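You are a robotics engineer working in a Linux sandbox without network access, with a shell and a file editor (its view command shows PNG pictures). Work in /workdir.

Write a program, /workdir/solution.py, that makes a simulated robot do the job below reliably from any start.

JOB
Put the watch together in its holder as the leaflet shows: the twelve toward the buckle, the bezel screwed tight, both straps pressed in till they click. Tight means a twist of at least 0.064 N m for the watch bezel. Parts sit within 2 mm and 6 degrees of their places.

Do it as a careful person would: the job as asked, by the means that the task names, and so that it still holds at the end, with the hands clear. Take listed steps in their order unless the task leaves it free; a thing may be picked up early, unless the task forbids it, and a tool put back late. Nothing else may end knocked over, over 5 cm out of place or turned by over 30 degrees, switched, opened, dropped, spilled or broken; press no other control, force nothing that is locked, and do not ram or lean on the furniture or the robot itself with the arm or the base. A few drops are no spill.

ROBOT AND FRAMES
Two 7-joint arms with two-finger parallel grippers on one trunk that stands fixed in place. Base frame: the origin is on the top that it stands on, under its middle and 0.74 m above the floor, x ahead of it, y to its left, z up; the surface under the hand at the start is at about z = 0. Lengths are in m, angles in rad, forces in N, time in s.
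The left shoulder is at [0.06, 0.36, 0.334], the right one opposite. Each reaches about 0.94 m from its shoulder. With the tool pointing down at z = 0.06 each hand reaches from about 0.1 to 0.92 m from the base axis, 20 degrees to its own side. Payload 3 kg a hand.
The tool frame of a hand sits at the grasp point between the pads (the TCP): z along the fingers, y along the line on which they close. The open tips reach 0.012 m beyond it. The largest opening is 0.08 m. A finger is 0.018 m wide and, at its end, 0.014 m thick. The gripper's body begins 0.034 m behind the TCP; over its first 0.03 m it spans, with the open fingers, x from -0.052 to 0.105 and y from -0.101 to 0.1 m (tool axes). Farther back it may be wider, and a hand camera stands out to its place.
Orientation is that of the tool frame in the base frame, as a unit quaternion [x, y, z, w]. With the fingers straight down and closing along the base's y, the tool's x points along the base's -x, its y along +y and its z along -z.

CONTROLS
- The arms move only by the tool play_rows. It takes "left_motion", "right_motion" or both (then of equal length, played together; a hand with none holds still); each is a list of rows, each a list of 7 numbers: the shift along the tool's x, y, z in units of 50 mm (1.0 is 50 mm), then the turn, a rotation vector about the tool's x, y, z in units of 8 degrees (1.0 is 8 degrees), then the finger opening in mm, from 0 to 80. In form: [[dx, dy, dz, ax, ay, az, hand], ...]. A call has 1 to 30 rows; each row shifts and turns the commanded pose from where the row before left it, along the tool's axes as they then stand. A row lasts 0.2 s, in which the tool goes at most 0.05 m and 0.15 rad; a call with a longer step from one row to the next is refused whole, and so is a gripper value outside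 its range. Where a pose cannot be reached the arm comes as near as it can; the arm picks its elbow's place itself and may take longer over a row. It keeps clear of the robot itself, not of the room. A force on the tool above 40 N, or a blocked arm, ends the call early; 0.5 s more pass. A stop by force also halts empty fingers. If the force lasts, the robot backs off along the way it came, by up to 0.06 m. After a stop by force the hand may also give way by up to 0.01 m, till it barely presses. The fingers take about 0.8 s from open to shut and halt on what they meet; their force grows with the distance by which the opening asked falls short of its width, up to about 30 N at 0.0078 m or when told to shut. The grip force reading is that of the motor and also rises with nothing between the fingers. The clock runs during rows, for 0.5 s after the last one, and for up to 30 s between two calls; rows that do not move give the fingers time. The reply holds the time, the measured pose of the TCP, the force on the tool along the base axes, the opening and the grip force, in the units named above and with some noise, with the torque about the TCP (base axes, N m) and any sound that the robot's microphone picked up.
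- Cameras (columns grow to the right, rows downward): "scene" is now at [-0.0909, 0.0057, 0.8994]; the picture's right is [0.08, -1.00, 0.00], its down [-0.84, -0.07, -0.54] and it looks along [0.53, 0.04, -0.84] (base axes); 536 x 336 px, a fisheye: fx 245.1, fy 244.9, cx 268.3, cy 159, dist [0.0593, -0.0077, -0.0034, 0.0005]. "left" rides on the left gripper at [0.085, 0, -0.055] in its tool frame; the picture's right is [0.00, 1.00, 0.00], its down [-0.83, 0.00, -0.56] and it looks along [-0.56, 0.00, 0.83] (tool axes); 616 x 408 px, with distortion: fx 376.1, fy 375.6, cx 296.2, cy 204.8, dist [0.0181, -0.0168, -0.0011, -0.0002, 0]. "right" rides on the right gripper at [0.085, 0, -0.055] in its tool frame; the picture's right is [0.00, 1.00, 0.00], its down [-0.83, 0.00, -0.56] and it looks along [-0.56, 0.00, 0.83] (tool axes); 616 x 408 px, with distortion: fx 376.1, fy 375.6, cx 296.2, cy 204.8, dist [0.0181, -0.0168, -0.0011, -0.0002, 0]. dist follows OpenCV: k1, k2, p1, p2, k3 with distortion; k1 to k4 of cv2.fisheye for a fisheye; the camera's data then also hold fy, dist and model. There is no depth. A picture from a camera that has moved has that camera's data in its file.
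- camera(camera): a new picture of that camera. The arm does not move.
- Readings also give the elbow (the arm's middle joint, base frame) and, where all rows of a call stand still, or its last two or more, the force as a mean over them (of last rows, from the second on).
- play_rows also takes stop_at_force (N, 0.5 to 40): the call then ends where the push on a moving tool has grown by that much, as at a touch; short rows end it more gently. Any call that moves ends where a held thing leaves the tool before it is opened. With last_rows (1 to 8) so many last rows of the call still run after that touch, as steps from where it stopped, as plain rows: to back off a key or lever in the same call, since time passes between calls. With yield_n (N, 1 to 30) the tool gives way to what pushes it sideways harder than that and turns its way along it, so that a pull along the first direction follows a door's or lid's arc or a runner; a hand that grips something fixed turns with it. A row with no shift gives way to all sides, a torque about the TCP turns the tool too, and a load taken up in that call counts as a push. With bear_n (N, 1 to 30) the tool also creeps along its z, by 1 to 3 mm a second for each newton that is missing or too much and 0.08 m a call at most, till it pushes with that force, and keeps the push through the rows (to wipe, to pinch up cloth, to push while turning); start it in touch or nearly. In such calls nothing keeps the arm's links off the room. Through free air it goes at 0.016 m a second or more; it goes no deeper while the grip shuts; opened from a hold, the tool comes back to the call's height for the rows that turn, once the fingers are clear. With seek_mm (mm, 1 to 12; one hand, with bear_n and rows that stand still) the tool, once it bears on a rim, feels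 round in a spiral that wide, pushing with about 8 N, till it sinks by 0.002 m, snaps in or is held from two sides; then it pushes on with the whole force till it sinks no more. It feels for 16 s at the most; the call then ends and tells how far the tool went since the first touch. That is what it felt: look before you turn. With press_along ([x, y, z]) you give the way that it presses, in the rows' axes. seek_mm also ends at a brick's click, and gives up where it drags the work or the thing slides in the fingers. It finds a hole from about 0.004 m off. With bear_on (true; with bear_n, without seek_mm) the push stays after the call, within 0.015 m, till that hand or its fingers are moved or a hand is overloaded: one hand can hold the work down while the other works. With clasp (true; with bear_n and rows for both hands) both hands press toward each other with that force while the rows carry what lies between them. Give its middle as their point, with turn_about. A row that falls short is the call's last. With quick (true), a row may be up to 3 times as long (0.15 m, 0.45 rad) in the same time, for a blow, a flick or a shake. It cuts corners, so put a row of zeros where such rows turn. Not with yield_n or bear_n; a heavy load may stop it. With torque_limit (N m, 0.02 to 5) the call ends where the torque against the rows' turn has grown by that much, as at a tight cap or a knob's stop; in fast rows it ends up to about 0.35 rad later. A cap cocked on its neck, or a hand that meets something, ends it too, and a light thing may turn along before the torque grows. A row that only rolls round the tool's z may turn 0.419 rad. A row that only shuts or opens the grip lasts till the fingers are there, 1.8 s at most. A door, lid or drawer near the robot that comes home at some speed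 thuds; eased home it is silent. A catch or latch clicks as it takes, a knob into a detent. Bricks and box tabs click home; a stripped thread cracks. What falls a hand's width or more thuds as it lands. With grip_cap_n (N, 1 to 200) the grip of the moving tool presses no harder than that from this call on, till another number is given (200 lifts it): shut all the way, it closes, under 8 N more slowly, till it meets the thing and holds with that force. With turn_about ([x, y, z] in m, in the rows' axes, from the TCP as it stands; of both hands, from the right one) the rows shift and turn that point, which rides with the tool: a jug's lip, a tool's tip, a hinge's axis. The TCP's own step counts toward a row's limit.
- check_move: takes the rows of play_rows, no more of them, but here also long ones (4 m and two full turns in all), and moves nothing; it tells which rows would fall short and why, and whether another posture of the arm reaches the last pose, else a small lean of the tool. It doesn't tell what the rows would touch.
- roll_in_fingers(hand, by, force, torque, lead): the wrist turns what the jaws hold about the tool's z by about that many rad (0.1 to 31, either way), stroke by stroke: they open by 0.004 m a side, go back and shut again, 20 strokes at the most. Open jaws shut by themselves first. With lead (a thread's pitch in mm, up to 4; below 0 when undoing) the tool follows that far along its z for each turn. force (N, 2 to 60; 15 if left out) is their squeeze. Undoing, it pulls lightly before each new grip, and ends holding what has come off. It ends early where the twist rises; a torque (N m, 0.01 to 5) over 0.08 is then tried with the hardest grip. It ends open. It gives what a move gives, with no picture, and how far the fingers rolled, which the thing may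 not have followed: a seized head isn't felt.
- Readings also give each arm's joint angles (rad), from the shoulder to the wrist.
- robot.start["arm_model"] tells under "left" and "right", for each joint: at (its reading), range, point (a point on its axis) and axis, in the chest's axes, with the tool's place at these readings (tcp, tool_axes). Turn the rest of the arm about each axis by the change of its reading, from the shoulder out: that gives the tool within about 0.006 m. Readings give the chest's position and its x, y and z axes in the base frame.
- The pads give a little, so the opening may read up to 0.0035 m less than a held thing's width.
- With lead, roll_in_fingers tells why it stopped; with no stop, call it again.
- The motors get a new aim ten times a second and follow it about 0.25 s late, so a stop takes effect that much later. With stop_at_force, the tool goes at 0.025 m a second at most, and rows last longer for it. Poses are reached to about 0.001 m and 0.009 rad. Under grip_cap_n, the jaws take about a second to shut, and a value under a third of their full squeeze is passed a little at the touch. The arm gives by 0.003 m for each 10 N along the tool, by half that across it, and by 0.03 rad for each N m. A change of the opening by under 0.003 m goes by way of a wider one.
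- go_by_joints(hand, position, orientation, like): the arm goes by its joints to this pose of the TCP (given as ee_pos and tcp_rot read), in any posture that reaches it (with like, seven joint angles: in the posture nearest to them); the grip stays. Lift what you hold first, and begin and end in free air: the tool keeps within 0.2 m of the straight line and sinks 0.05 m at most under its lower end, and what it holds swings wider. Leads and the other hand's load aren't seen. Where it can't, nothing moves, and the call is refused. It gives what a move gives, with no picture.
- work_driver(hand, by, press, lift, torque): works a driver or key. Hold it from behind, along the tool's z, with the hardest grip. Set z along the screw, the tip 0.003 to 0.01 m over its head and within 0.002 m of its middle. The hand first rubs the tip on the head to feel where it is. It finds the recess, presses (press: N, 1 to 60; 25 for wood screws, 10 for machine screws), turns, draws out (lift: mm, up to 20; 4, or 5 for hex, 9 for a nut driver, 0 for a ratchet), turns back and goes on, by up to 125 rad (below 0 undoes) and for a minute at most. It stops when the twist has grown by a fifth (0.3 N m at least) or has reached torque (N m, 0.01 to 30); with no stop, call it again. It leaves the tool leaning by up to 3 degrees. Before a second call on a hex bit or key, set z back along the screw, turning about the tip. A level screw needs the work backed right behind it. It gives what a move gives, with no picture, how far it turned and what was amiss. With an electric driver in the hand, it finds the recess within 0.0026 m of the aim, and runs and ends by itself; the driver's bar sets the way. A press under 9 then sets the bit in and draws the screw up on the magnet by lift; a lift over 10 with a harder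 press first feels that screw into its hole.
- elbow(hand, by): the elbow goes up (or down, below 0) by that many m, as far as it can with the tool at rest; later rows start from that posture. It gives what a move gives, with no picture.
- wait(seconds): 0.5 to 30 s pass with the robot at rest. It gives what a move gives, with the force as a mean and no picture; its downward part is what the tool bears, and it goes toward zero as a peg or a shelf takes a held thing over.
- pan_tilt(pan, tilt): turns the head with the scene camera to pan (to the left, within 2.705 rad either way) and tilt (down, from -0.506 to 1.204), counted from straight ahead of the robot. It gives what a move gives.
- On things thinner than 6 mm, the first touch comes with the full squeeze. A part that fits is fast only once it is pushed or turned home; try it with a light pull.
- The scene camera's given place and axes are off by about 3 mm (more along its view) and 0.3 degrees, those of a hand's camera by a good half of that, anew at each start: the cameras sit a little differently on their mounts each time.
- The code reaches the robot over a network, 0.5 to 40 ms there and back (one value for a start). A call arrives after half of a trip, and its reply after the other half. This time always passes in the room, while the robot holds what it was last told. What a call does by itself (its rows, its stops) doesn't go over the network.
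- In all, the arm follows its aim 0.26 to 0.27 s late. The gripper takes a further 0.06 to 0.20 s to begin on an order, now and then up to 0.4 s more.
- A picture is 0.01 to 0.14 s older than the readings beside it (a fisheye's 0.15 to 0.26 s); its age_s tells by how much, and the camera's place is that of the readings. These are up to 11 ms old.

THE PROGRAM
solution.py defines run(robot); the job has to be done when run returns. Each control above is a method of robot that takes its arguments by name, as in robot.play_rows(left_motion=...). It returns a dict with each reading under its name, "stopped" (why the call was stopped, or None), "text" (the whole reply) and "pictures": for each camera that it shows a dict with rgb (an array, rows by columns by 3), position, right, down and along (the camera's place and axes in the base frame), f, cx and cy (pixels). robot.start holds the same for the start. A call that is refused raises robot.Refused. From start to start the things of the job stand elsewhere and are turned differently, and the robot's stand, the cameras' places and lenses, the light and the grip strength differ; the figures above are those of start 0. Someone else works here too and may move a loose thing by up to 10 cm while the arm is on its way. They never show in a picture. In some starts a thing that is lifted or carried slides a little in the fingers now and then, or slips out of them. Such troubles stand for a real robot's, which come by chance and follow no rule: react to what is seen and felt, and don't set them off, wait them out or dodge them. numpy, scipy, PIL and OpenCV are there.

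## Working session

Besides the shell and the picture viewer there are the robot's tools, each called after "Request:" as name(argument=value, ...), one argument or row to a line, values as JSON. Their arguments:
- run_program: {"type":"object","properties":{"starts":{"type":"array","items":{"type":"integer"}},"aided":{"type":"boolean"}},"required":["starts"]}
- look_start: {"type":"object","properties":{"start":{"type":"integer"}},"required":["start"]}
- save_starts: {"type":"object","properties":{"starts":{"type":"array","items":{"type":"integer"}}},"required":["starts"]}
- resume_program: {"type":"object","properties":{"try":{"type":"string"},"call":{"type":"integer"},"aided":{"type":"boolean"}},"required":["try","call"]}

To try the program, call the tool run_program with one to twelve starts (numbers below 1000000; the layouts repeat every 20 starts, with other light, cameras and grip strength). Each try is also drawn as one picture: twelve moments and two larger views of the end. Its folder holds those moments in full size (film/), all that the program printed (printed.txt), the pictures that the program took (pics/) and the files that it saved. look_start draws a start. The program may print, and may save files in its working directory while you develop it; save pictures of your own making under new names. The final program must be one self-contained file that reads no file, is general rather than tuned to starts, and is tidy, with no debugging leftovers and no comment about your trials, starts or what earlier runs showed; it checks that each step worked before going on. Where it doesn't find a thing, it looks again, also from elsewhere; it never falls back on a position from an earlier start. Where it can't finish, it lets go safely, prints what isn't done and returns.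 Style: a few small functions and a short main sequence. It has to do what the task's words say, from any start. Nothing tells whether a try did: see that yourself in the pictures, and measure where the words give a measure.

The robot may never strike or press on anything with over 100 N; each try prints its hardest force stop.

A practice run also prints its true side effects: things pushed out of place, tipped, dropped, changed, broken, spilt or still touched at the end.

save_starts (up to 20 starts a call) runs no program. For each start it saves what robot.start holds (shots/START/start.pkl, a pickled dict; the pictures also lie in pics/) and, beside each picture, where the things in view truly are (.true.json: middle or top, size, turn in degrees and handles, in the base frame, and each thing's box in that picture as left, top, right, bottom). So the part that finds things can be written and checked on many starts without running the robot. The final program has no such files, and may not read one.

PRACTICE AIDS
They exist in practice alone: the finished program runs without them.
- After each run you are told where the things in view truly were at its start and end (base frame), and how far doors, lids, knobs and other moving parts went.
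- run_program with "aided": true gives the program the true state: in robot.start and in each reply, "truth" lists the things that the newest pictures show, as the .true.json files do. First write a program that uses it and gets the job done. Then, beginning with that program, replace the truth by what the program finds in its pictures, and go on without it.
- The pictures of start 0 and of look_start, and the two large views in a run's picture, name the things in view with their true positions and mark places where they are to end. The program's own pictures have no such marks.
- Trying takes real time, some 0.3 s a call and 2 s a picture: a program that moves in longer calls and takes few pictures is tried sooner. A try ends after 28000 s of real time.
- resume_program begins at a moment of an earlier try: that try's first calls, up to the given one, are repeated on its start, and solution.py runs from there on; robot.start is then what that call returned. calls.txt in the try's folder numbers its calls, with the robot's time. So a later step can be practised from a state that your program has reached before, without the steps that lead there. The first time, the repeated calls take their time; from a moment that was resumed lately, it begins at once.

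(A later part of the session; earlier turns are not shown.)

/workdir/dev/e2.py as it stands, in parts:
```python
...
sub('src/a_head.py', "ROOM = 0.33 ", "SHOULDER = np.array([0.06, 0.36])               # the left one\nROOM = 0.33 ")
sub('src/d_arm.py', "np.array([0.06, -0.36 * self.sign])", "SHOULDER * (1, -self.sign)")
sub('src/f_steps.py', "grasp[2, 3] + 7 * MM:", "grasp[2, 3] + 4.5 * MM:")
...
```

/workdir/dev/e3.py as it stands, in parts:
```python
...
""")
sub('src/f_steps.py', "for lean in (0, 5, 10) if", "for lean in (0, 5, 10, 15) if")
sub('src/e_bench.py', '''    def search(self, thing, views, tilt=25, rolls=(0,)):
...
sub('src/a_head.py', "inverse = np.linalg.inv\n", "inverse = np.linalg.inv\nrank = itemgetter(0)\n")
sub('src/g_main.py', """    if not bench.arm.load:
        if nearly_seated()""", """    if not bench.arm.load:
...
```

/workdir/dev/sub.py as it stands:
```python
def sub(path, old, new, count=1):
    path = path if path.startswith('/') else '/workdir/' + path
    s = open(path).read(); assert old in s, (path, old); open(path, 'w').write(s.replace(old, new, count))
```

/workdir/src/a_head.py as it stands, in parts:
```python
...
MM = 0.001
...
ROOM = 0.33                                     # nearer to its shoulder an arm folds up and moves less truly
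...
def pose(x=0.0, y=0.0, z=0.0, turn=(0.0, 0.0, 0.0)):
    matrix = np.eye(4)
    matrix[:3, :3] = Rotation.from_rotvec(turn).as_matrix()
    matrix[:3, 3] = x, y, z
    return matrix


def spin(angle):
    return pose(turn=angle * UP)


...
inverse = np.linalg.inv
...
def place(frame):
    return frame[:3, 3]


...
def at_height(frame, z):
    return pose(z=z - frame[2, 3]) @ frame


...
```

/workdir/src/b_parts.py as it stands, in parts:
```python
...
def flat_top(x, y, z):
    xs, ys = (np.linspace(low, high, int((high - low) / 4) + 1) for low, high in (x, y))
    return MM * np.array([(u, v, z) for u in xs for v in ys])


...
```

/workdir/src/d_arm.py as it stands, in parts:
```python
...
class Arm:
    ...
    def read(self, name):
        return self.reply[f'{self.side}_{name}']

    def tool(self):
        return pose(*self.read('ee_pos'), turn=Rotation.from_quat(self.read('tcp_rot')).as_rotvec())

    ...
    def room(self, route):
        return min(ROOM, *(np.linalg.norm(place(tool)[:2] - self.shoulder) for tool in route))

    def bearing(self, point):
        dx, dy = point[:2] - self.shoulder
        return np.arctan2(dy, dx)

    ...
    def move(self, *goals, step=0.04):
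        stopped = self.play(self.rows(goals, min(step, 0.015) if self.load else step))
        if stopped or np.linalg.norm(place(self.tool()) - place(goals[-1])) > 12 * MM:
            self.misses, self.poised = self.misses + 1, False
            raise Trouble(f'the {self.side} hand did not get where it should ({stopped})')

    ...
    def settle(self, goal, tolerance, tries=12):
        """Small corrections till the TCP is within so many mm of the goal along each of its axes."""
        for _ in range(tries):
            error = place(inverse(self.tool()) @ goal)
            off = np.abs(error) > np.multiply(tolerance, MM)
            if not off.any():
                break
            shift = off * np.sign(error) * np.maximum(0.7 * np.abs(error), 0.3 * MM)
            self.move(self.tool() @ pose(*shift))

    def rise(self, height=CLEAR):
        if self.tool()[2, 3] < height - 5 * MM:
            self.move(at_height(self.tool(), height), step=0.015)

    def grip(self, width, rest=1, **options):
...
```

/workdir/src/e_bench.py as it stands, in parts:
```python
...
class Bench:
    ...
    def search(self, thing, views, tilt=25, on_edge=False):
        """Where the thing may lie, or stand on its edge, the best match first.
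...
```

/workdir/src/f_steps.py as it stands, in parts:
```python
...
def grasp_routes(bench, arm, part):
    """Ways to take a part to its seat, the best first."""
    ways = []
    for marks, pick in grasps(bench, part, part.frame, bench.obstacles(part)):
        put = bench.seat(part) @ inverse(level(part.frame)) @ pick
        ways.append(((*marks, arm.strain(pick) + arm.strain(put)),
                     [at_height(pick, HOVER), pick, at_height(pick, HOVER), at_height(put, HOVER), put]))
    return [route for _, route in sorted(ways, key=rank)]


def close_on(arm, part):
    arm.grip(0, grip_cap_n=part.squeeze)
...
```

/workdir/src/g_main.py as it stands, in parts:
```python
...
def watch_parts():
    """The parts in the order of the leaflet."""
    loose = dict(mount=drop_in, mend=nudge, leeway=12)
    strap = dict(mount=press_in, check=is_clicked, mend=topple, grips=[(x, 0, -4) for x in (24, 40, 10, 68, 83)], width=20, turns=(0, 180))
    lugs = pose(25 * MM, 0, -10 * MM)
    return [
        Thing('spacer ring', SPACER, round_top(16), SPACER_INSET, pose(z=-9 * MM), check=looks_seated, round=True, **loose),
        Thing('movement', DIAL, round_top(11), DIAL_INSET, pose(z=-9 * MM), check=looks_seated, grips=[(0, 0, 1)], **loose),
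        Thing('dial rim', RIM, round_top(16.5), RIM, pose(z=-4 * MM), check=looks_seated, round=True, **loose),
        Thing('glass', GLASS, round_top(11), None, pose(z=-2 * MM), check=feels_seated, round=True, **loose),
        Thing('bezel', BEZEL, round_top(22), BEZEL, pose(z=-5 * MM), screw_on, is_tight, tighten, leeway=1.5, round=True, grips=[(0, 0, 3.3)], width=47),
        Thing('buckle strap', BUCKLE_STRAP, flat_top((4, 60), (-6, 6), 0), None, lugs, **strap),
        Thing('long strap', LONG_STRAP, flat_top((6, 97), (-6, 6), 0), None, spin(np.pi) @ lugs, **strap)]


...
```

View /workdir/pics/z.png

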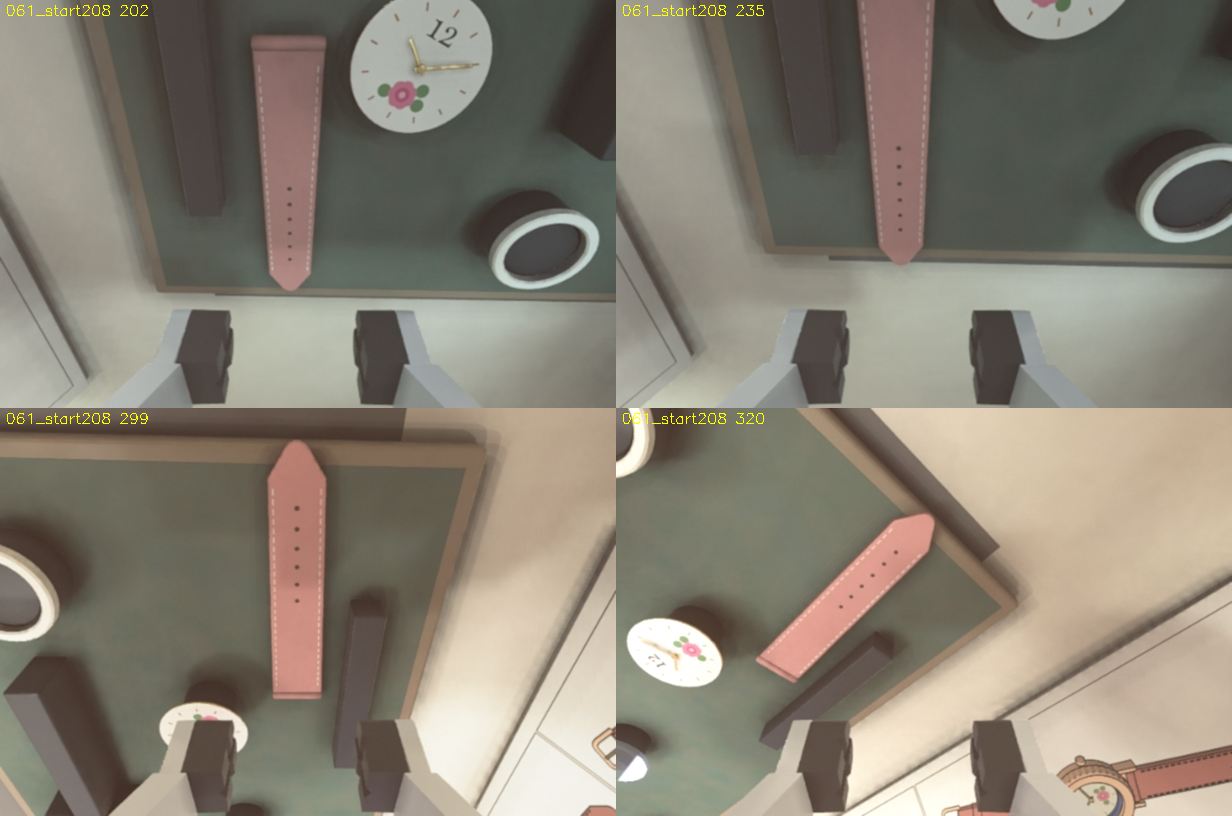

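```bash
cd /workdir; for r in runs/06[01]_* runs/059_*; do grep -n -B4 "passed its limit" $r/log.txt | grep -v "TEXT\|CHECK" | cut -c1-210 | sed "s#^#$(basename $r) #" ; done | head -60
python - <<'E'
import re,glob,numpy as np
F=[]
for f in glob.glob('/workdir/runs/06*/log.txt'):
    for l in open(f):
        m=re.search(r'grip (\d+) [\d.]+ [-\d.]+ \[([^\]]*)\]',l)
        if m: F.append((np.linalg.norm(eval(m[2])),f,l[:90]))
F.sort(key=lambda x:-x[0]); print(len(F), np.percentile([x[0] for x in F],[50,90,99])); [print(x) for x in F[:14]]
E
```

```text
060_start202 346-[447  658s]     settle left 2 calls, err [ 1.  -0.2 -0.6] at [ 345.9 -106.7   76.6   -0.1   -0.     0.1] 
060_start202 347-[448  663s]     play_rows stopped in row 23 (left hand): TOUCH HEARD None [ 347.  -106.6   35.2] [-0.4, 1.2, 0.4] [-0.01, -0.01, 0.01] 0.0 [ 1.7  0.7 -0.6  2.2  0.7  0.5  0.5]
060_start202 348-[448  663s]         truth buckle strap [ 356. -104.   19.  -90.   48.]
060_start202 349-[448  663s]     feel left 1 calls, err [ -0.1  -0.1 -23.3] at [ 347.  -106.6   35.2   -0.1   -0.     0.1] True
060_start202 351:[449  667s]     play_rows stopped in row 14 (left hand): the force on the tool passed its limit at 40 N (the reading HEARD None [ 331.7 -119.4   21.4] [-0.8, 0.6, -0.5] [-0.01, 0.01, 0.03] 0.0 [ 1.7  0.7 -0
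061_start204 201-[264  351s] < way_out [ 0.  0.] [-10.   -0.2] [-10.2   9.8] [-10.3  19.8] [-15.4  24.7] [-20.5  29.7] [-20.7  39.6] [-20.9  49.6]
061_start204 202-[265  355s]     settle right 0 calls, err [ 0.4  1.  -0.2] at [ 248.   174.7   76.2    0.1    0.1    1. ] 
061_start204 203-[266  360s]     play_rows stopped in row 24 (right hand): TOUCH HEARD None [ 248.3  174.7   34.3] [-0.1, -0.1, 0.6] [0.02, -0.02, 0.01] 0.0001 [ 1.1  0.6  0.2  2.1 -0.2  0.4  1.3]
061_start204 204-[266  360s]     feel right 1 calls, err [  0.1   1.  -22.2] at [248.3 174.7  34.3  -0.    0.1   1.1] True
061_start204 206:[267  365s]     play_rows stopped in row 23 (right hand): the force on the tool passed its limit at 40 N (the readin HEARD None [ 228.5  204.    21.3] [-2.0, -0.2, 3.2] [0.06, 0.03, 0.07] 0.0001 [ 1.1  0.7 
061_start208 170-[232  324s]   fit LONG_STRAP [342.  204.3   8.9   0.1  -1.2  91.5] q=0.94 moved [-0.8 -1.9 -0. ] [ 0.1 -1.2  0.1] q0=0.69
061_start208 171-[232  324s] > pick_up long strap
061_start208 172-[235  326s]   fit LONG_STRAP [342.2 204.3   8.9   0.1  -1.2  91.5] q=0.95 moved [ 0.3 -0.   0. ] [ 0.  0. -0.] q0=0.94
061_start208 173-[236  330s]     feel right 1 calls, err [ 1.2  0.1 -5.1] at [339.8 286.1  24.4  -0.1  -0.1  91.5] 
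061_start208 175:[248  342s]     play_rows stopped in row 2 (right hand): the force on the tool passed its limit at 41 N (the reading HEARD None [ 339.8  286.9   21.2] [-0.7, -2.2, 2.0] [-0.03, 0.07, 0.05] 0.0339 [ 1.   0.9
061_start208 --
061_start208 182-[262  356s]   fit LONG_STRAP [342.1 204.4   8.6   0.1  -0.8  91.5] q=0.89 moved [ 0.1  0.1 -0.3] [-0.1  0.4 -0. ] q0=0.90
061_start208 183-[262  356s] > pick_up long strap
061_start208 184-[265  358s]   fit LONG_STRAP [342.3 204.4   8.6   0.1  -0.8  91.4] q=0.95 moved [ 0.2  0.   0. ] [ 0.   0.  -0.1] q0=0.94
061_start208 185-[266  363s]     feel right 1 calls, err [-1.   2.5 -2.4] at [337.5 288.3  21.5   0.1  -0.1  91.8] 
061_start208 187:[269  365s]     play_rows stopped in row 2 (right hand): the force on the tool passed its limit at 40 N (the reading HEARD None [ 340.   288.3   21.3] [1.4, -0.9, 2.2] [0.04, 0.04, 0.0] 0.0341 [ 1.1  0.9  0
061_start213 30-[ 27   71s]         truth buckle strap [ 365. -113.   34.  -89.    2.]
061_start213 31-[ 27   71s]     feel right 1 calls, err [-0.7  0.4 -0.2] at [363.8 -91.3  38.8   0.2  -9.9  90.2] 
061_start213 32-[ 27   71s] > press_in buckle strap
061_start213 33-[ 27   71s] DROP buckle strap 9.584410968128246
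061_start213 35:[ 28   72s]     play_rows stopped in row 2 (right hand): the force on the tool passed its limit at 40 N (the reading HEARD None [370.1 -90.5  34.9] [-0.9, -0.5, 0.0] [0.01, 0.0, 0.04] 0.0202 [ 1.   0.4 -0.3 
477 [0.78740079 1.24737262 2.71414978]
(np.float64(4.280186911806539), '/workdir/runs/060_start204/log.txt', '[816 1237s]     grip 0 0.0468 11.5 [1.4, 4.0, 0.6] [0.1, -0.07, -0.04] right [ 0.8  0.3  0')
(np.float64(4.065710270051224), '/workdir/runs/060_start204/log.txt', '[744 1106s]     grip 0 0.047 11.8 [0.2, -4.0, -0.7] [-0.03, 0.0, -0.02] left [ 0.8  0.6  0')
(np.float64(4.001249804748511), '/workdir/runs/060_start204/log.txt', '[798 1194s]     grip 0 0.0467 11.4 [2.4, 2.0, 2.5] [-0.03, -0.02, 0.02] right [ 1.   0.3  ')
(np.float64(3.9370039370059056), '/workdir/runs/060_start204/log.txt', '[723 1077s]     grip 0 0.0487 8.3 [2.9, -2.2, 1.5] [0.0, 0.0, -0.03] left [ 1.1  0.5  0.3 ')
(np.float64(3.4942810419312296), '/workdir/runs/060_start204/log.txt', '[749 1119s]     grip 59 0.0585 0.0 [1.4, -3.1, 0.8] [-0.04, 0.01, -0.03] left [ 0.5  0.4  ')
(np.float64(2.4677925358506134), '/workdir/runs/060_start204/log.txt', '[820 1250s]     grip 0 0.0469 10.9 [2.2, 1.0, 0.5] [-0.03, -0.02, 0.0] right [ 0.8  0.3  0')
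(np.float64(2.238302928559939), '/workdir/runs/060_start204/log.txt', '[802 1206s]     grip 0 0.0468 11.4 [-0.4, 2.2, 0.1] [0.08, 0.01, -0.02] right [ 0.9  0.3  ')
(np.float64(1.8627936010197155), '/workdir/runs/060_start208/log.txt', '[140  189s]     grip 60 0.0595 0.0 [-1.7, -0.3, 0.7] [0.01, -0.01, 0.01] right [ 1.2  0.3 ')
(np.float64(1.7691806012954132), '/workdir/runs/061_start202/log.txt', '[234  342s]     grip 0 0.0188 10.5 [-1.2, -0.5, 1.2] [0.04, 0.02, 0.01] left [ 0.1 -0.5  0')
(np.float64(1.7291616465790582), '/workdir/runs/060_start211/log.txt', '[154  204s]     grip 0 0.0472 6.9 [0.9, -0.7, -1.3] [0.01, 0.01, -0.02] right [ 1.   0.2 -')
(np.float64(1.6911534525287764), '/workdir/runs/060_start207/log.txt', '[193  295s]     grip 61 0.0606 0.0 [0.9, 1.3, 0.6] [-0.01, -0.04, 0.03] left [ 0.8  0.3  0')
(np.float64(1.6278820596099708), '/workdir/runs/061_start213/log.txt', '[ 84  144s]     grip 0 0.0207 10.9 [1.2, 0.0, -1.1] [0.0, -0.02, -0.01] left [ 1.   0.4 -0')
(np.float64(1.6155494421403513), '/workdir/runs/060_start203/log.txt', '[204  294s]     grip 0 0.0469 10.5 [-0.2, -0.1, -1.6] [0.03, 0.0, 0.02] right [ 0.8  0.4  ')
(np.float64(1.61245154965971), '/workdir/runs/060_start200/log.txt', '[216  327s]     grip 61 0.0614 0.1 [-1.0, -1.2, -0.4] [0.02, 0.0, 0.01] left [ 0.8  0.3  0')
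```

```bash
cd /workdir/dev; cp -r ../src src_v6; python - <<'E'
from sub import sub
sub('src/d_arm.py','''        """Small corrections till the TCP is within so many mm of the goal along each of its axes."""
        for _ in range(tries):
            error = place(inverse(self.tool()) @ goal)
            off = np.abs(error) > np.multiply(tolerance, MM)
            if not off.any():
                break
''','''        """Small corrections till the TCP is within so many mm of the goal along each of its axes, or bears on something."""
        for _ in range(tries):
            if np.linalg.norm(self.read('force')) > 5:
                return self.move(self.tool() @ pose(z=-2.5 * MM))
            error = place(inverse(self.tool()) @ goal)
            off = np.abs(error) > np.multiply(tolerance, MM)
            if not off.any():
                return
''')
sub('src/d_arm.py','''        if self.tool()[2, 3] < height - 5 * MM:
            self.move(at_height(self.tool(), height), step=0.015)
''','''        """Straight up; after a move that fell short close to the shoulder, also outward."""
        here = self.tool()
        if here[2, 3] < height - 5 * MM:
            outward = spin(self.bearing(place(here)))[:3, 0] * (ROOM - self.room([here]) if self.misses else 0)
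            self.move(pose(*outward) @ at_height(here, height), step=0.015)
''')
sub('src/f_steps.py','''    return [route for _, route in sorted(ways, key=rank)]


def close_on''','''    ways.sort(key=rank)
    return [route for (flaws, *_), route in ways if flaws <= ways[0][0][0] + 1]


def close_on''')
sub('src/f_steps.py','''    """Ways to take a part to its seat, the best first."""''','''    """The ways to take a part to its seat that fit about as well as any, the best first."""''')
sub('src/g_main.py','flat_top((4, 60), (-6, 6), 0)','flat_top((2, 62), (-6, 6), 0)')
sub('src/g_main.py','flat_top((6, 97), (-6, 6), 0)','flat_top((4, 99), (-6, 6), 0)')
E
cd /workdir; cat dev/exp_slip.py; ./build.sh; grep -n "stand" src/*.py | head -30
```

```text
# ======== experiment: drop parts on purpose while they are carried
_play, _DROPS, _T0 = Arm.play, {}, _time.time()
def _play2(self, rows, rest=1, **options):
    if _time.time() - _T0 > 2300: raise Blocked('experiment timed out')
    if 'rnd' not in _ST: _ST['rnd'] = np.random.default_rng(int(self.robot.start['pictures']['scene']['rgb'].sum()))
    rnd, part = _ST['rnd'], self.load
    if part and any(k in part.name for k in WHICH) and _DROPS.get(part.name, 0) < TIMES and not options and 4 < len(rows) < 28 and np.abs(np.array(rows)[:, :2]).sum() > 1.0:
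        _DROPS[part.name] = _DROPS.get(part.name, 0) + 1
        k = int(rnd.integers(1, len(rows)))
        rows = [list(r) for r in rows[:k + 3]]
        for r in rows[k:]: r[6] = part.width + 10
        self.reply = self.robot.play_rows(**{f'{self.side}_motion': rows + [[0.0] * 6 + [part.width + 10]] * 3})
        _log('DROP', part.name, _desc(self.tool()))
        print('DROP', part.name)
        return _play(self, [], 1)
    return _play(self, rows, rest, **options)
Arm.play = _play2
1209 solution.py
src/b_parts.py:58:LEAFLET = (0.54, 128)                           # it stands no nearer than this: mm ahead for each mm up, and at its foot
src/e_bench.py:9:    stand: np.ndarray = None            # the top of what it lies on at first
src/e_bench.py:72:        """Points on top of all that may be in the way of the fingers: the holder, the stands and the other parts."""
src/e_bench.py:73:        stands = [carried(other.stand, self.case.frame @ other.home) for other in self.parts if other.home is not None]
src/e_bench.py:75:        return np.vstack([carried(np.vstack([HOLDER, BOARD_EDGE]), self.case.frame), *stands, *others, *self.bumps])
src/e_bench.py:146:        """Where the thing may lie, or stand on its edge, the best match first.
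src/e_bench.py:148:        Look-alikes are left out: the case's mouth for a ring, the pale stands for the glass, one strap for the other."""
src/e_bench.py:158:        pitch = tilt if np.ptp(thing.outline[:, 0]) < 50 * MM else 6        # a long thing may roll, but hardly stands on end
src/f_steps.py:25:    The fingers point down and close level. On a stand they may lean away from the leaflet; for a slanting part they reach deeper."""
src/f_steps.py:206:    """A strap that stands on its edge shows too little of itself to be recognised, so the best match will do."""
src/f_steps.py:332:    """Lays a strap on its bar or, if this arm cannot get there, on a stand that is free, leaning away from the leaflet."""
src/f_steps.py:336:            home = bench.case.frame @ other.home @ pose(x=other.stand[:, 0].mean() - part.stand[:, 0].mean())
```

Request:
run_program(
  starts=[212,215,216,217,218,219,220,221,222,228,233,234],
  aided=true,
)

```text
start 212: the program ran to its end; ended at 477 s after 347 calls; force stops 0; side effects: none; picture: runs/062_start212/film.png
truly, at the start (base frame, m): watch movement middle [0.303, 0.1, 0.026], turned -115.0 degrees; watch bezel middle [0.243, -0.168, 0.027], turned -90.0 degrees; buckle strap middle [0.367, -0.113, 0.024], turned -90.0 degrees; long watch strap middle [0.367, 0.111, 0.023], turned -90.0 degrees; watch leaflet middle [0.545, -0.051, 0.133], turned -97.0 degrees; pink polishing cloth middle [0.341, -0.484, 0.04]; cloth basket middle [0.423, -0.5, 0.04], turned -90.0 degrees; watch board middle [0.288, 0.0, 0.018], turned -90.0 degrees; purple display cloth middle [0.487, -0.548, 0.034]
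truly, at the end (base frame, m): watch movement middle [0.238, 0.0, 0.034], turned -92.0 degrees; dial rim middle [0.238, 0.0, 0.038], turned -91.0 degrees; watch glass middle [0.238, 0.0, 0.04], turned -93.0 degrees; watch bezel middle [0.238, 0.0, 0.04], turned -91.0 degrees; buckle strap middle [0.237, -0.07, 0.034], turned -91.0 degrees; long watch strap middle [0.239, 0.078, 0.033], turned -91.0 degrees
The watch is together.
calls 347 robot s 477 real s 854

start 215: the program ran to its end; ended at 463 s after 342 calls; force stops 0; side effects: none; picture: runs/062_start215/film.png
truly, at the start (base frame, m): watch movement middle [0.303, 0.25, 0.026], turned -115.0 degrees; watch bezel middle [0.243, -0.018, 0.027], turned -90.0 degrees; buckle strap middle [0.367, 0.037, 0.024], turned -90.0 degrees; long watch strap middle [0.367, 0.261, 0.023], turned -90.0 degrees; watch leaflet middle [0.556, 0.201, 0.133], turned -84.0 degrees; watch board middle [0.288, 0.15, 0.018], turned -90.0 degrees; open watch case middle [0.236, 0.15, 0.035], turned -90.0 degrees
truly, at the end (base frame, m): watch bezel middle [0.238, 0.15, 0.04], turned -90.0 degrees; buckle strap middle [0.238, 0.081, 0.034], turned -91.0 degrees; long watch strap middle [0.239, 0.229, 0.033], turned -90.0 degrees
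The watch is together.
calls 342 robot s 463 real s 854

start 216: the program ran to its end; ended at 449 s after 322 calls; force stops 0; side effects: none; picture: runs/062_start216/film.png
truly, at the start (base frame, m): watch movement middle [0.303, 0.1, 0.026], turned -115.0 degrees; watch bezel middle [0.243, -0.168, 0.027], turned -90.0 degrees; buckle strap middle [0.367, -0.113, 0.024], turned -90.0 degrees; long watch strap middle [0.367, 0.111, 0.023], turned -90.0 degrees; watch leaflet middle [0.543, -0.1, 0.133], turned -83.0 degrees; watch board middle [0.288, 0.0, 0.018], turned -90.0 degrees; open watch case middle [0.236, 0.0, 0.035], turned -90.0 degrees
truly, at the end (base frame, m): watch movement middle [0.238, 0.0, 0.034], turned -90.0 degrees; dial rim middle [0.238, -0.001, 0.038], turned -91.0 degrees; watch glass middle [0.238, 0.0, 0.04], turned -93.0 degrees; watch bezel middle [0.238, 0.0, 0.04], turned -91.0 degrees; buckle strap middle [0.237, -0.07, 0.034], turned -90.0 degrees; long watch strap middle [0.239, 0.078, 0.033], turned -90.0 degrees
The watch is together.
calls 322 robot s 449 real s 816

start 217: the program ran to its end; ended at 565 s after 414 calls; force stops 0; side effects: none; picture: runs/062_start217/film.png
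truly, at the start (base frame, m): watch movement middle [0.303, 0.15, 0.026], turned -115.0 degrees; watch bezel middle [0.243, -0.118, 0.027], turned -90.0 degrees; buckle strap middle [0.367, -0.063, 0.024], turned -90.0 degrees; long watch strap middle [0.367, 0.161, 0.023], turned -90.0 degrees; watch leaflet middle [0.544, -0.025, 0.133], turned -89.0 degrees
truly, at the end (base frame, m): watch movement middle [0.24, 0.047, 0.034], turned -90.0 degrees; dial rim middle [0.24, 0.047, 0.038], turned -89.0 degrees; watch glass middle [0.24, 0.047, 0.04], turned -89.0 degrees; watch bezel middle [0.24, 0.047, 0.04], turned -64.0 degrees; buckle strap middle [0.241, -0.023, 0.034], turned -89.0 degrees; long watch strap middle [0.238, 0.125, 0.033], turned -89.0 degrees
bezel: it slipped out of the fingers
bezel: it is caught on something
bezel: it slipped out of the fingers
The watch is together.
calls 414 robot s 565 real s 1015

start 218: the program ran to its end; ended at 459 s after 326 calls; force stops 0; side effects: none; picture: runs/062_start218/film.png
truly, at the start (base frame, m): movement spacer ring middle [0.193, 0.215, 0.025], turned -90.0 degrees; watch movement middle [0.253, 0.15, 0.026], turned -115.0 degrees; watch bezel middle [0.193, -0.118, 0.027], turned -90.0 degrees; buckle strap middle [0.317, -0.063, 0.024], turned -90.0 degrees; long watch strap middle [0.317, 0.161, 0.023], turned -90.0 degrees; watch leaflet middle [0.494, 0.066, 0.133], turned -97.0 degrees; cloth basket middle [0.373, -0.45, 0.04], turned -90.0 degrees; purple display cloth middle [0.437, -0.498, 0.034]
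truly, at the end (base frame, m): watch movement middle [0.188, 0.05, 0.034], turned -90.0 degrees; dial rim middle [0.188, 0.05, 0.038], turned -90.0 degrees; watch glass middle [0.188, 0.051, 0.04], turned -90.0 degrees; watch bezel middle [0.188, 0.051, 0.04], turned -90.0 degrees; buckle strap middle [0.188, -0.019, 0.034], turned -90.0 degrees; long watch strap middle [0.189, 0.129, 0.033], turned -91.0 degrees
The watch is together.
calls 326 robot s 459 real s 829

start 219: the program ran to its end; ended at 483 s after 348 calls; force stops 0; side effects: none; picture: runs/062_start219/film.png
truly, at the start (base frame, m): watch movement middle [0.253, 0.1, 0.026], turned -115.0 degrees; watch bezel middle [0.193, -0.168, 0.027], turned -90.0 degrees; buckle strap middle [0.317, -0.113, 0.024], turned -90.0 degrees; long watch strap middle [0.317, 0.111, 0.023], turned -90.0 degrees; watch leaflet middle [0.501, -0.048, 0.133], turned -98.0 degrees; watch board middle [0.238, 0.0, 0.018], turned -90.0 degrees; open watch case middle [0.186, 0.0, 0.035], turned -90.0 degrees; cloth basket middle [0.373, -0.5, 0.04], turned -90.0 degrees; pink polishing cloth middle [0.291, -0.484, 0.04]
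truly, at the end (base frame, m): watch movement middle [0.188, 0.001, 0.034], turned -91.0 degrees; dial rim middle [0.188, 0.001, 0.038], turned -91.0 degrees; watch glass middle [0.188, 0.0, 0.04], turned -97.0 degrees; watch bezel middle [0.188, 0.0, 0.04], turned -91.0 degrees; buckle strap middle [0.187, -0.07, 0.034], turned -91.0 degrees; long watch strap middle [0.189, 0.078, 0.033], turned -90.0 degrees
The watch is together.
calls 348 robot s 483 real s 916

start 220: the program ran to its end; ended at 487 s after 361 calls; force stops 0; side effects: none; picture: runs/062_start220/film.png
truly, at the start (base frame, m): watch movement middle [0.303, 0.1, 0.026], turned -115.0 degrees; watch bezel middle [0.243, -0.168, 0.027], turned -90.0 degrees; buckle strap middle [0.367, -0.113, 0.024], turned -90.0 degrees; long watch strap middle [0.367, 0.111, 0.023], turned -90.0 degrees; watch leaflet middle [0.549, -0.047, 0.133], turned -81.0 degrees
truly, at the end (base frame, m): watch movement middle [0.238, 0.0, 0.034], turned -91.0 degrees; dial rim middle [0.238, 0.0, 0.038], turned -90.0 degrees; watch glass middle [0.238, 0.0, 0.04], turned -90.0 degrees; watch bezel middle [0.238, -0.001, 0.04], turned -89.0 degrees; buckle strap middle [0.238, -0.07, 0.034], turned -90.0 degrees; long watch strap middle [0.237, 0.078, 0.033], turned -90.0 degrees
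The watch is together.
calls 361 robot s 487 real s 878

start 221: the program ran to its end; ended at 451 s after 311 calls; force stops 0; side effects: none; picture: runs/062_start221/film.png
truly, at the start (base frame, m): movement spacer ring middle [0.243, 0.165, 0.025], turned -90.0 degrees; watch movement middle [0.303, 0.1, 0.026], turned -115.0 degrees; watch bezel middle [0.243, -0.168, 0.027], turned -90.0 degrees; buckle strap middle [0.367, -0.113, 0.024], turned -90.0 degrees; long watch strap middle [0.367, 0.111, 0.023], turned -90.0 degrees; watch leaflet middle [0.527, -0.091, 0.133], turned -89.0 degrees
truly, at the end (base frame, m): watch movement middle [0.238, -0.001, 0.034], turned -90.0 degrees; dial rim middle [0.238, -0.001, 0.038], turned -90.0 degrees; watch glass middle [0.238, -0.001, 0.04], turned -90.0 degrees; watch bezel middle [0.238, -0.001, 0.04], turned -90.0 degrees; buckle strap middle [0.239, -0.071, 0.034], turned -89.0 degrees; long watch strap middle [0.239, 0.077, 0.033], turned -91.0 degrees
The watch is together.
calls 311 robot s 451 real s 822

start 222: the program ran to its end; ended at 506 s after 394 calls; force stops 0; side effects: none; picture: runs/062_start222/film.png
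truly, at the start (base frame, m): watch movement middle [0.303, 0.1, 0.026], turned -115.0 degrees; watch bezel middle [0.243, -0.168, 0.027], turned -90.0 degrees; buckle strap middle [0.367, -0.113, 0.024], turned -90.0 degrees; long watch strap middle [0.367, 0.111, 0.023], turned -90.0 degrees; watch leaflet middle [0.54, 0.043, 0.133], turned -91.0 degrees; purple display cloth middle [0.487, -0.548, 0.034]; cloth basket middle [0.423, -0.5, 0.04], turned -90.0 degrees; pink polishing cloth middle [0.341, -0.484, 0.04]
truly, at the end (base frame, m): watch movement middle [0.238, -0.001, 0.034], turned -91.0 degrees; dial rim middle [0.238, 0.0, 0.038], turned -90.0 degrees; watch glass middle [0.238, -0.001, 0.04], turned -129.0 degrees; watch bezel middle [0.238, -0.001, 0.041], turned 168.0 degrees; buckle strap middle [0.238, -0.071, 0.034], turned -90.0 degrees; long watch strap middle [0.238, 0.077, 0.033], turned -90.0 degrees
The watch is together.
calls 394 robot s 506 real s 928

start 228: the program ran to its end; ended at 481 s after 362 calls; force stops 0; side effects: none; picture: runs/062_start228/film.png
truly, at the start (base frame, m): watch movement middle [0.303, 0.2, 0.026], turned -115.0 degrees; watch bezel middle [0.243, -0.068, 0.027], turned -90.0 degrees; buckle strap middle [0.367, -0.013, 0.024], turned -90.0 degrees; long watch strap middle [0.367, 0.211, 0.023], turned -90.0 degrees; watch leaflet middle [0.552, 0.184, 0.133], turned -89.0 degrees; watch board middle [0.288, 0.1, 0.018], turned -90.0 degrees; open watch case middle [0.236, 0.1, 0.035], turned -90.0 degrees
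truly, at the end (base frame, m): watch movement middle [0.238, 0.099, 0.034], turned -92.0 degrees; watch bezel middle [0.238, 0.099, 0.04], turned -90.0 degrees; buckle strap middle [0.237, 0.029, 0.034], turned -91.0 degrees; long watch strap middle [0.238, 0.177, 0.033], turned -90.0 degrees
The watch is together.
calls 362 robot s 481 real s 878

start 233: the program ran to its end; ended at 453 s after 309 calls; force stops 0; side effects: none; picture: runs/062_start233/film.png
truly, at the start (base frame, m): watch movement middle [0.303, 0.1, 0.026], turned -115.0 degrees; watch bezel middle [0.243, -0.168, 0.027], turned -90.0 degrees; buckle strap middle [0.367, -0.113, 0.024], turned -90.0 degrees; long watch strap middle [0.367, 0.111, 0.023], turned -90.0 degrees; watch leaflet middle [0.523, 0.012, 0.133], turned -88.0 degrees; watch board middle [0.288, 0.0, 0.018], turned -90.0 degrees; open watch case middle [0.236, 0.0, 0.035], turned -90.0 degrees
truly, at the end (base frame, m): watch movement middle [0.238, 0.0, 0.034], turned -90.0 degrees; dial rim middle [0.238, 0.0, 0.038], turned -90.0 degrees; watch glass middle [0.238, 0.0, 0.04], turned -89.0 degrees; watch bezel middle [0.238, 0.0, 0.04], turned -91.0 degrees; buckle strap middle [0.237, -0.07, 0.034], turned -90.0 degrees; long watch strap middle [0.239, 0.078, 0.033], turned -91.0 degrees
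The watch is together.
calls 309 robot s 452 real s 840

start 234: the program ran to its end; ended at 445 s after 332 calls; force stops 0; side effects: none; picture: runs/062_start234/film.png
truly, at the start (base frame, m): watch movement middle [0.303, 0.3, 0.026], turned -115.0 degrees; watch glass middle [0.313, 0.2, 0.024], turned -90.0 degrees; watch bezel middle [0.243, 0.032, 0.027], turned -90.0 degrees; buckle strap middle [0.367, 0.087, 0.024], turned -90.0 degrees; long watch strap middle [0.367, 0.311, 0.023], turned -90.0 degrees; watch leaflet middle [0.53, 0.145, 0.133], turned -86.0 degrees; open watch case middle [0.236, 0.2, 0.035], turned -90.0 degrees; watch board middle [0.288, 0.2, 0.018], turned -90.0 degrees
truly, at the end (base frame, m): watch movement middle [0.238, 0.2, 0.034], turned -90.0 degrees; watch glass middle [0.238, 0.201, 0.04], turned -89.0 degrees; watch bezel middle [0.238, 0.201, 0.04], turned -91.0 degrees; buckle strap middle [0.238, 0.131, 0.034], turned -90.0 degrees; long watch strap middle [0.239, 0.279, 0.033], turned -91.0 degrees
The watch is together.
calls 332 robot s 445 real s 846
```

```bash
cd /workdir; grep -v CHECK runs/062_start222/log.txt | cut -c1-230 | awk '/> drop_in glass/{p=1} /> pick_up buckle/{p=0} p'
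```

```text
[119  168s] > drop_in glass
[120  170s]         truth watch glass [315.   0.  70. -90.   0.]
[121  172s]         truth watch glass [237.   1.  69. -90.   2.]
[122  172s]   fit CASE [237.9  -0.4  41.1   0.    0.  -89.9] q=0.90 moved [-0.1 -0.2  0. ] [ 0.   0.   0.1] q0=0.89
[122  172s]   fit GLASS IN HAND q=0.89 moved [ 1.8  0.2 -0.3] [ 1.4 -0.9 -0. ] q0=0.81
[123  173s]         truth watch glass [238.   0.  59. -90.   2.]
[124  174s]     settle right 1 calls, err [ 0.   0.3 -0.1] at [237.6   0.2  63.9  -1.9  -0.7  89.5] 
[125  176s]         truth watch glass [238.   0.  52. -90.   2.]
[125  176s]     settle right 0 calls, err [-0.4  0.4 -0.7] at [237.5   0.6  58.5  -1.4  -0.7  89.7] 
[126  177s]         truth watch glass [238.  -1.  50. -90.   2.]
[126  177s]     feel right 1 calls, err [ 0.8 -0.1 -0.7] at [238.   -0.6  55.5  -1.5  -0.2  89.7] 
[128  179s]         truth watch glass [238.   0.  48. -90.   2.]
[128  179s]     settle right 2 calls, err [-0.4  0.3  0.3] at [237.6   0.6  54.5  -1.5  -0.2  89.7] 
[129  180s]         truth watch glass [238.   0.  40. -90.   0.]
[129  180s]     grip 48.0 0.0479 0.1 [0.3, -0.1, -0.1] [0.01, 0.02, 0.01] right [ 1.1  0.2  0.   2.7 -0.1  0.2 -0.4]
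[130  181s] > feels_seated glass
[136  184s]   fit CASE [238.   -0.1  40.7   0.    0.  -90.1] q=0.95 moved [ 0.   0.1 -0.3] [ 0.  0. -0.] q0=0.94
[139  188s]     settle right 2 calls, err [-0.4  0.2  0.5] at [237.8   0.3  65.2  -0.2   0.1  90.2] 
[141  190s]     settle right 1 calls, err [ 0.2  0.6 -0.4] at [237.4  -0.3  60.1   0.1   0.1  89.8] 
[142  193s]     play_rows stopped in row 9 (right hand): TOUCH HEARD None [238.9  -0.6  54. ] [0.0, 0.1, 1.1] [0.01, -0.03, 0.01] 0.0 [ 1.1  0.2  0.   2.7 -0.   0.2 -0.5]
[142  193s]     feel right 1 calls, err [ 0.5 -0.9 -4.3] at [238.9  -0.6  54.    0.    0.2  89.8] True
[144  196s]     grip 60 0.0598 0.1 [0.5, -0.3, -0.1] [0.0, 0.01, -0.02] right [ 1.1  0.1  0.   2.7 -0.   0.3 -0.5]
[144  196s] < feels_seated True
[146  200s] > come
[147  202s]     left [ 0.9 -0.3  0.   2.3  0.   1.1 -0.7]
[152  207s]   fit BEZEL [ 243.1 -167.7   22.9    0.3   -0.3  -90. ] q=0.89 moved [ 0.9 -0.   1.5] [-0.6 -0.8 -0. ] q0=0.72
[152  207s] > pick_up bezel
[155  209s]   fit BEZEL [ 242.8 -167.9   22.9    0.3   -0.3  -90. ] q=0.92 moved [-0.2 -0.2 -0. ] [ 0.  0. -0.] q0=0.92
[156  213s]     feel left 1 calls, err [ 0.5  0.   0.9] at [ 243.1 -167.2   37.2   -0.     0.2  -89.8] 
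[157  214s]     settle left 1 calls, err [ 0.7  0.1 -0.2] at [ 243.2 -167.    38.3   -0.     0.2  -89.8] 
[158  215s]     grip 0 0.047 9.7 [0.5, -1.1, -0.5] [-0.01, 0.0, 0.01] left [ 1.1  0.6  0.1  2.2 -0.2  0.4 -0.2]
[159  217s]         truth watch bezel [ 243. -168.   36.  -90.    0.]
[159  217s]     feel left 1 calls, err [ 0.3 -0.1  1.2] at [ 242.9 -166.6   46.9   -0.     0.2  -89.8] 
[159  217s] > screw_on bezel
[160  218s]         truth watch bezel [ 244. -166.   65.  -90.    0.]
[161  221s]         truth watch bezel [238.  -1.  65. -90.   0.]
[162  221s]   fit CASE [237.7  -0.1  40.7   0.    0.  -90.4] q=0.86 moved [-0.3  0.   0. ] [ 0.   0.  -0.3] q0=0.85
[162  221s]   fit BEZEL IN HAND q=0.89 moved [ 0.7  0.1 -0.3] [ 0.3  0.3 -0. ] q0=0.83
[163  222s]         truth watch bezel [238.  -1.  53. -90.   1.]
[163  222s]     settle left 0 calls, err [-0.5 -0.4 -0.1] at [237.7   0.2  64.   -0.5   0.2 -89.8] 
[164  224s]         truth watch bezel [237.  -1.  48. -90.   1.]
[165  225s]         truth watch bezel [238.  -1.  46. -90.   1.]
[175  234s]     settle left 11 calls, err [-0.2  0.1  0. ] at [238.2   0.5  57.9  -0.2   0.8 -89.8] 
[176  237s]         truth watch glass [241.  -3.  41. -90.   5.]
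[176  237s]         truth watch bezel [238.   0.  42. -90.   0.]
[177  238s]     grip 59 0.059 0.1 [-0.3, 0.7, 0.3] [0.0, 0.03, 0.02] left [ 0.9  0.3  0.2  2.7 -0.1  0.2 -0.4]
[177  238s] > tighten bezel
[182  244s]     settle left 2 calls, err [ 0.   0.  -0.7] at [238.   -0.1  66.4  -0.   -0.  -20.3] 
[183  246s]     settle left 0 calls, err [-0.1  0.6 -0.6] at [238.3   0.4  60.3  -0.   -0.  -19.7] 
[189  251s]     settle left 5 calls, err [-0.1 -0.3  0.2] at [238.   -0.4  51.5  -0.   -0.  -20.2] 
[190  253s]     grip 0 0.0474 11.1 [0.0, -0.5, 0.3] [0.03, -0.02, 0.01] left [ 1.1  0.3  0.   2.7 -0.   0.2  0.8]
[191  258s]         truth watch bezel [238.  -1.  42. 130.   0.]
[192  260s]     grip 61 0.0612 0.1 [-0.9, 0.3, -0.8] [0.0, 0.0, 0.0] left [ 0.5  0.3  0.5  2.7 -0.6  0.2 -1.2]
[194  266s]     settle left 1 calls, err [-0.3  0.3 -0.7] at [238.4  -0.   52.4  -0.1   0.1 -19.6] 
[195  268s]         truth watch glass [240.  -1.  41. -91.   5.]
[195  268s]     grip 0 0.0466 10.8 [-0.3, 0.2, 0.5] [0.01, 0.01, 0.0] left [ 1.   0.3  0.1  2.7 -0.   0.2  0.8]
[196  272s]         truth watch bezel [238.   0.  41. -13.   0.]
[197  274s]         truth watch glass [241.  -1.  41. -91.   3.]
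[197  274s]     grip 61 0.0604 0.0 [-0.2, -1.0, -0.4] [0.0, 0.0, 0.0] left [ 0.5  0.3  0.5  2.7 -0.6  0.3 -1.3]
[202  282s]     settle left 4 calls, err [-0.3  0.1  0.4] at [238.3  -0.1  51.3  -0.   -0.1 -19.8] 
[203  284s]         truth watch glass [240.  -1.  41. -91.   5.]
[203  284s]     grip 0 0.047 10.3 [-0.9, 0.4, 0.1] [0.0, -0.03, 0.0] left [ 1.   0.3  0.1  2.7 -0.1  0.2  0.8]
[204  289s]         truth watch glass [240.  -2.  42. -94.   0.]
[204  289s]         truth watch bezel [ 238.    0.   41. -153.    0.]
[205  290s]     grip 61 0.0605 0.1 [0.2, 0.0, -0.5] [-0.03, 0.03, 0.0] left [ 0.5  0.3  0.5  2.7 -0.7  0.3 -1.2]
[217  306s]     settle left 11 calls, err [-0.4  0.4 -0.8] at [238.5   0.1  52.5   0.    0.  -19.3] 
[218  308s]     grip 0 0.047 10.3 [-0.5, 0.3, 0.9] [0.03, 0.0, -0.02] left [ 1.   0.2  0.1  2.7 -0.1  0.2  0.9]
[219  310s]     play_rows stopped in row 5 (left hand): the torque grew by the amount asked HEARD None [238.5  -0.3  52.1] [-0.3, 0.7, 0.8] [0.05, 0.05, 0.01] 0.047 [ 0.9  0.3  0.2  2.7 -0.2  0.2  0.5]
[219  310s]         truth watch glass [ 239.   -2.   42. -118.    0.]
[219  310s]         truth watch bezel [ 238.    0.   41. -179.    0.]
[220  311s]     play_rows  HEARD None [238.5  -1.   52.3] [2.6, 0.9, 0.1] [0.04, -0.05, 0.16] 0.0463 [ 0.8  0.3  0.2  2.7 -0.3  0.2  0.3]
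[220  311s]         truth watch glass [ 239.   -2.   42. -125.    0.]
[220  311s]         truth watch bezel [ 238.    0.   41.  175.    0.]
[221  312s]     grip 61 0.0613 0.0 [-0.1, 0.5, -0.4] [0.01, 0.0, 0.0] left [ 0.8  0.3  0.2  2.7 -0.3  0.2  0.3]
[224  316s]     settle left 2 calls, err [-0.1 -0.3  0. ] at [238.   -0.5  51.7  -0.1   0.1 -20. ] 
[225  318s]     grip 0 0.0468 9.7 [0.3, 0.4, -0.3] [-0.03, -0.04, 0.01] left [ 1.   0.3  0.1  2.7 -0.1  0.2  0.9]
[226  319s]     play_rows stopped in row 2 (left hand): the torque grew by the amount asked HEARD None [237.9  -0.4  51.3] [-0.6, -0.7, 0.5] [-0.02, -0.02, -0.05] 0.0471 [ 1.   0.3  0.1  2.7 -0.1  0.2  0.8]
[227  321s]     play_rows  HEARD None [237.9  -0.4  51.6] [0.6, 0.7, 1.2] [-0.01, -0.01, 0.13] 0.0471 [ 0.9  0.3  0.2  2.7 -0.2  0.2  0.6]
[227  321s]         truth watch glass [ 239.   -3.   42. -130.    0.]
[227  321s]         truth watch bezel [238.  -1.  41. 169.   0.]
[228  322s]     grip 61 0.0609 0.1 [-0.2, -0.2, -0.5] [0.02, 0.0, 0.0] left [ 0.9  0.3  0.2  2.7 -0.2  0.2  0.6]
[229  323s] > looks_seated bezel
[235  328s]   fit CASE [237.9  -0.4  40.8   0.    0.  -90.8] q=0.90 moved [-0.1 -0.3  0. ] [ 0.   0.  -0.7] q0=0.88
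[235  328s]   fit BEZEL [238.   -0.9  36.2   0.    0.  -90.8] q=0.79 moved [ 0.1 -0.5  0.4] [ 0.  0.  0.] q0=0.78
[235  328s] < looks_seated True
[240  331s]   fit BUCKLE_STRAP [366.9 -67.7  20.4  -0.4  -0.2 -90.1] q=0.94 moved [ 0.2 -0.4  1.3] [ 0.6 -1.5 -0.1] q0=0.87
```

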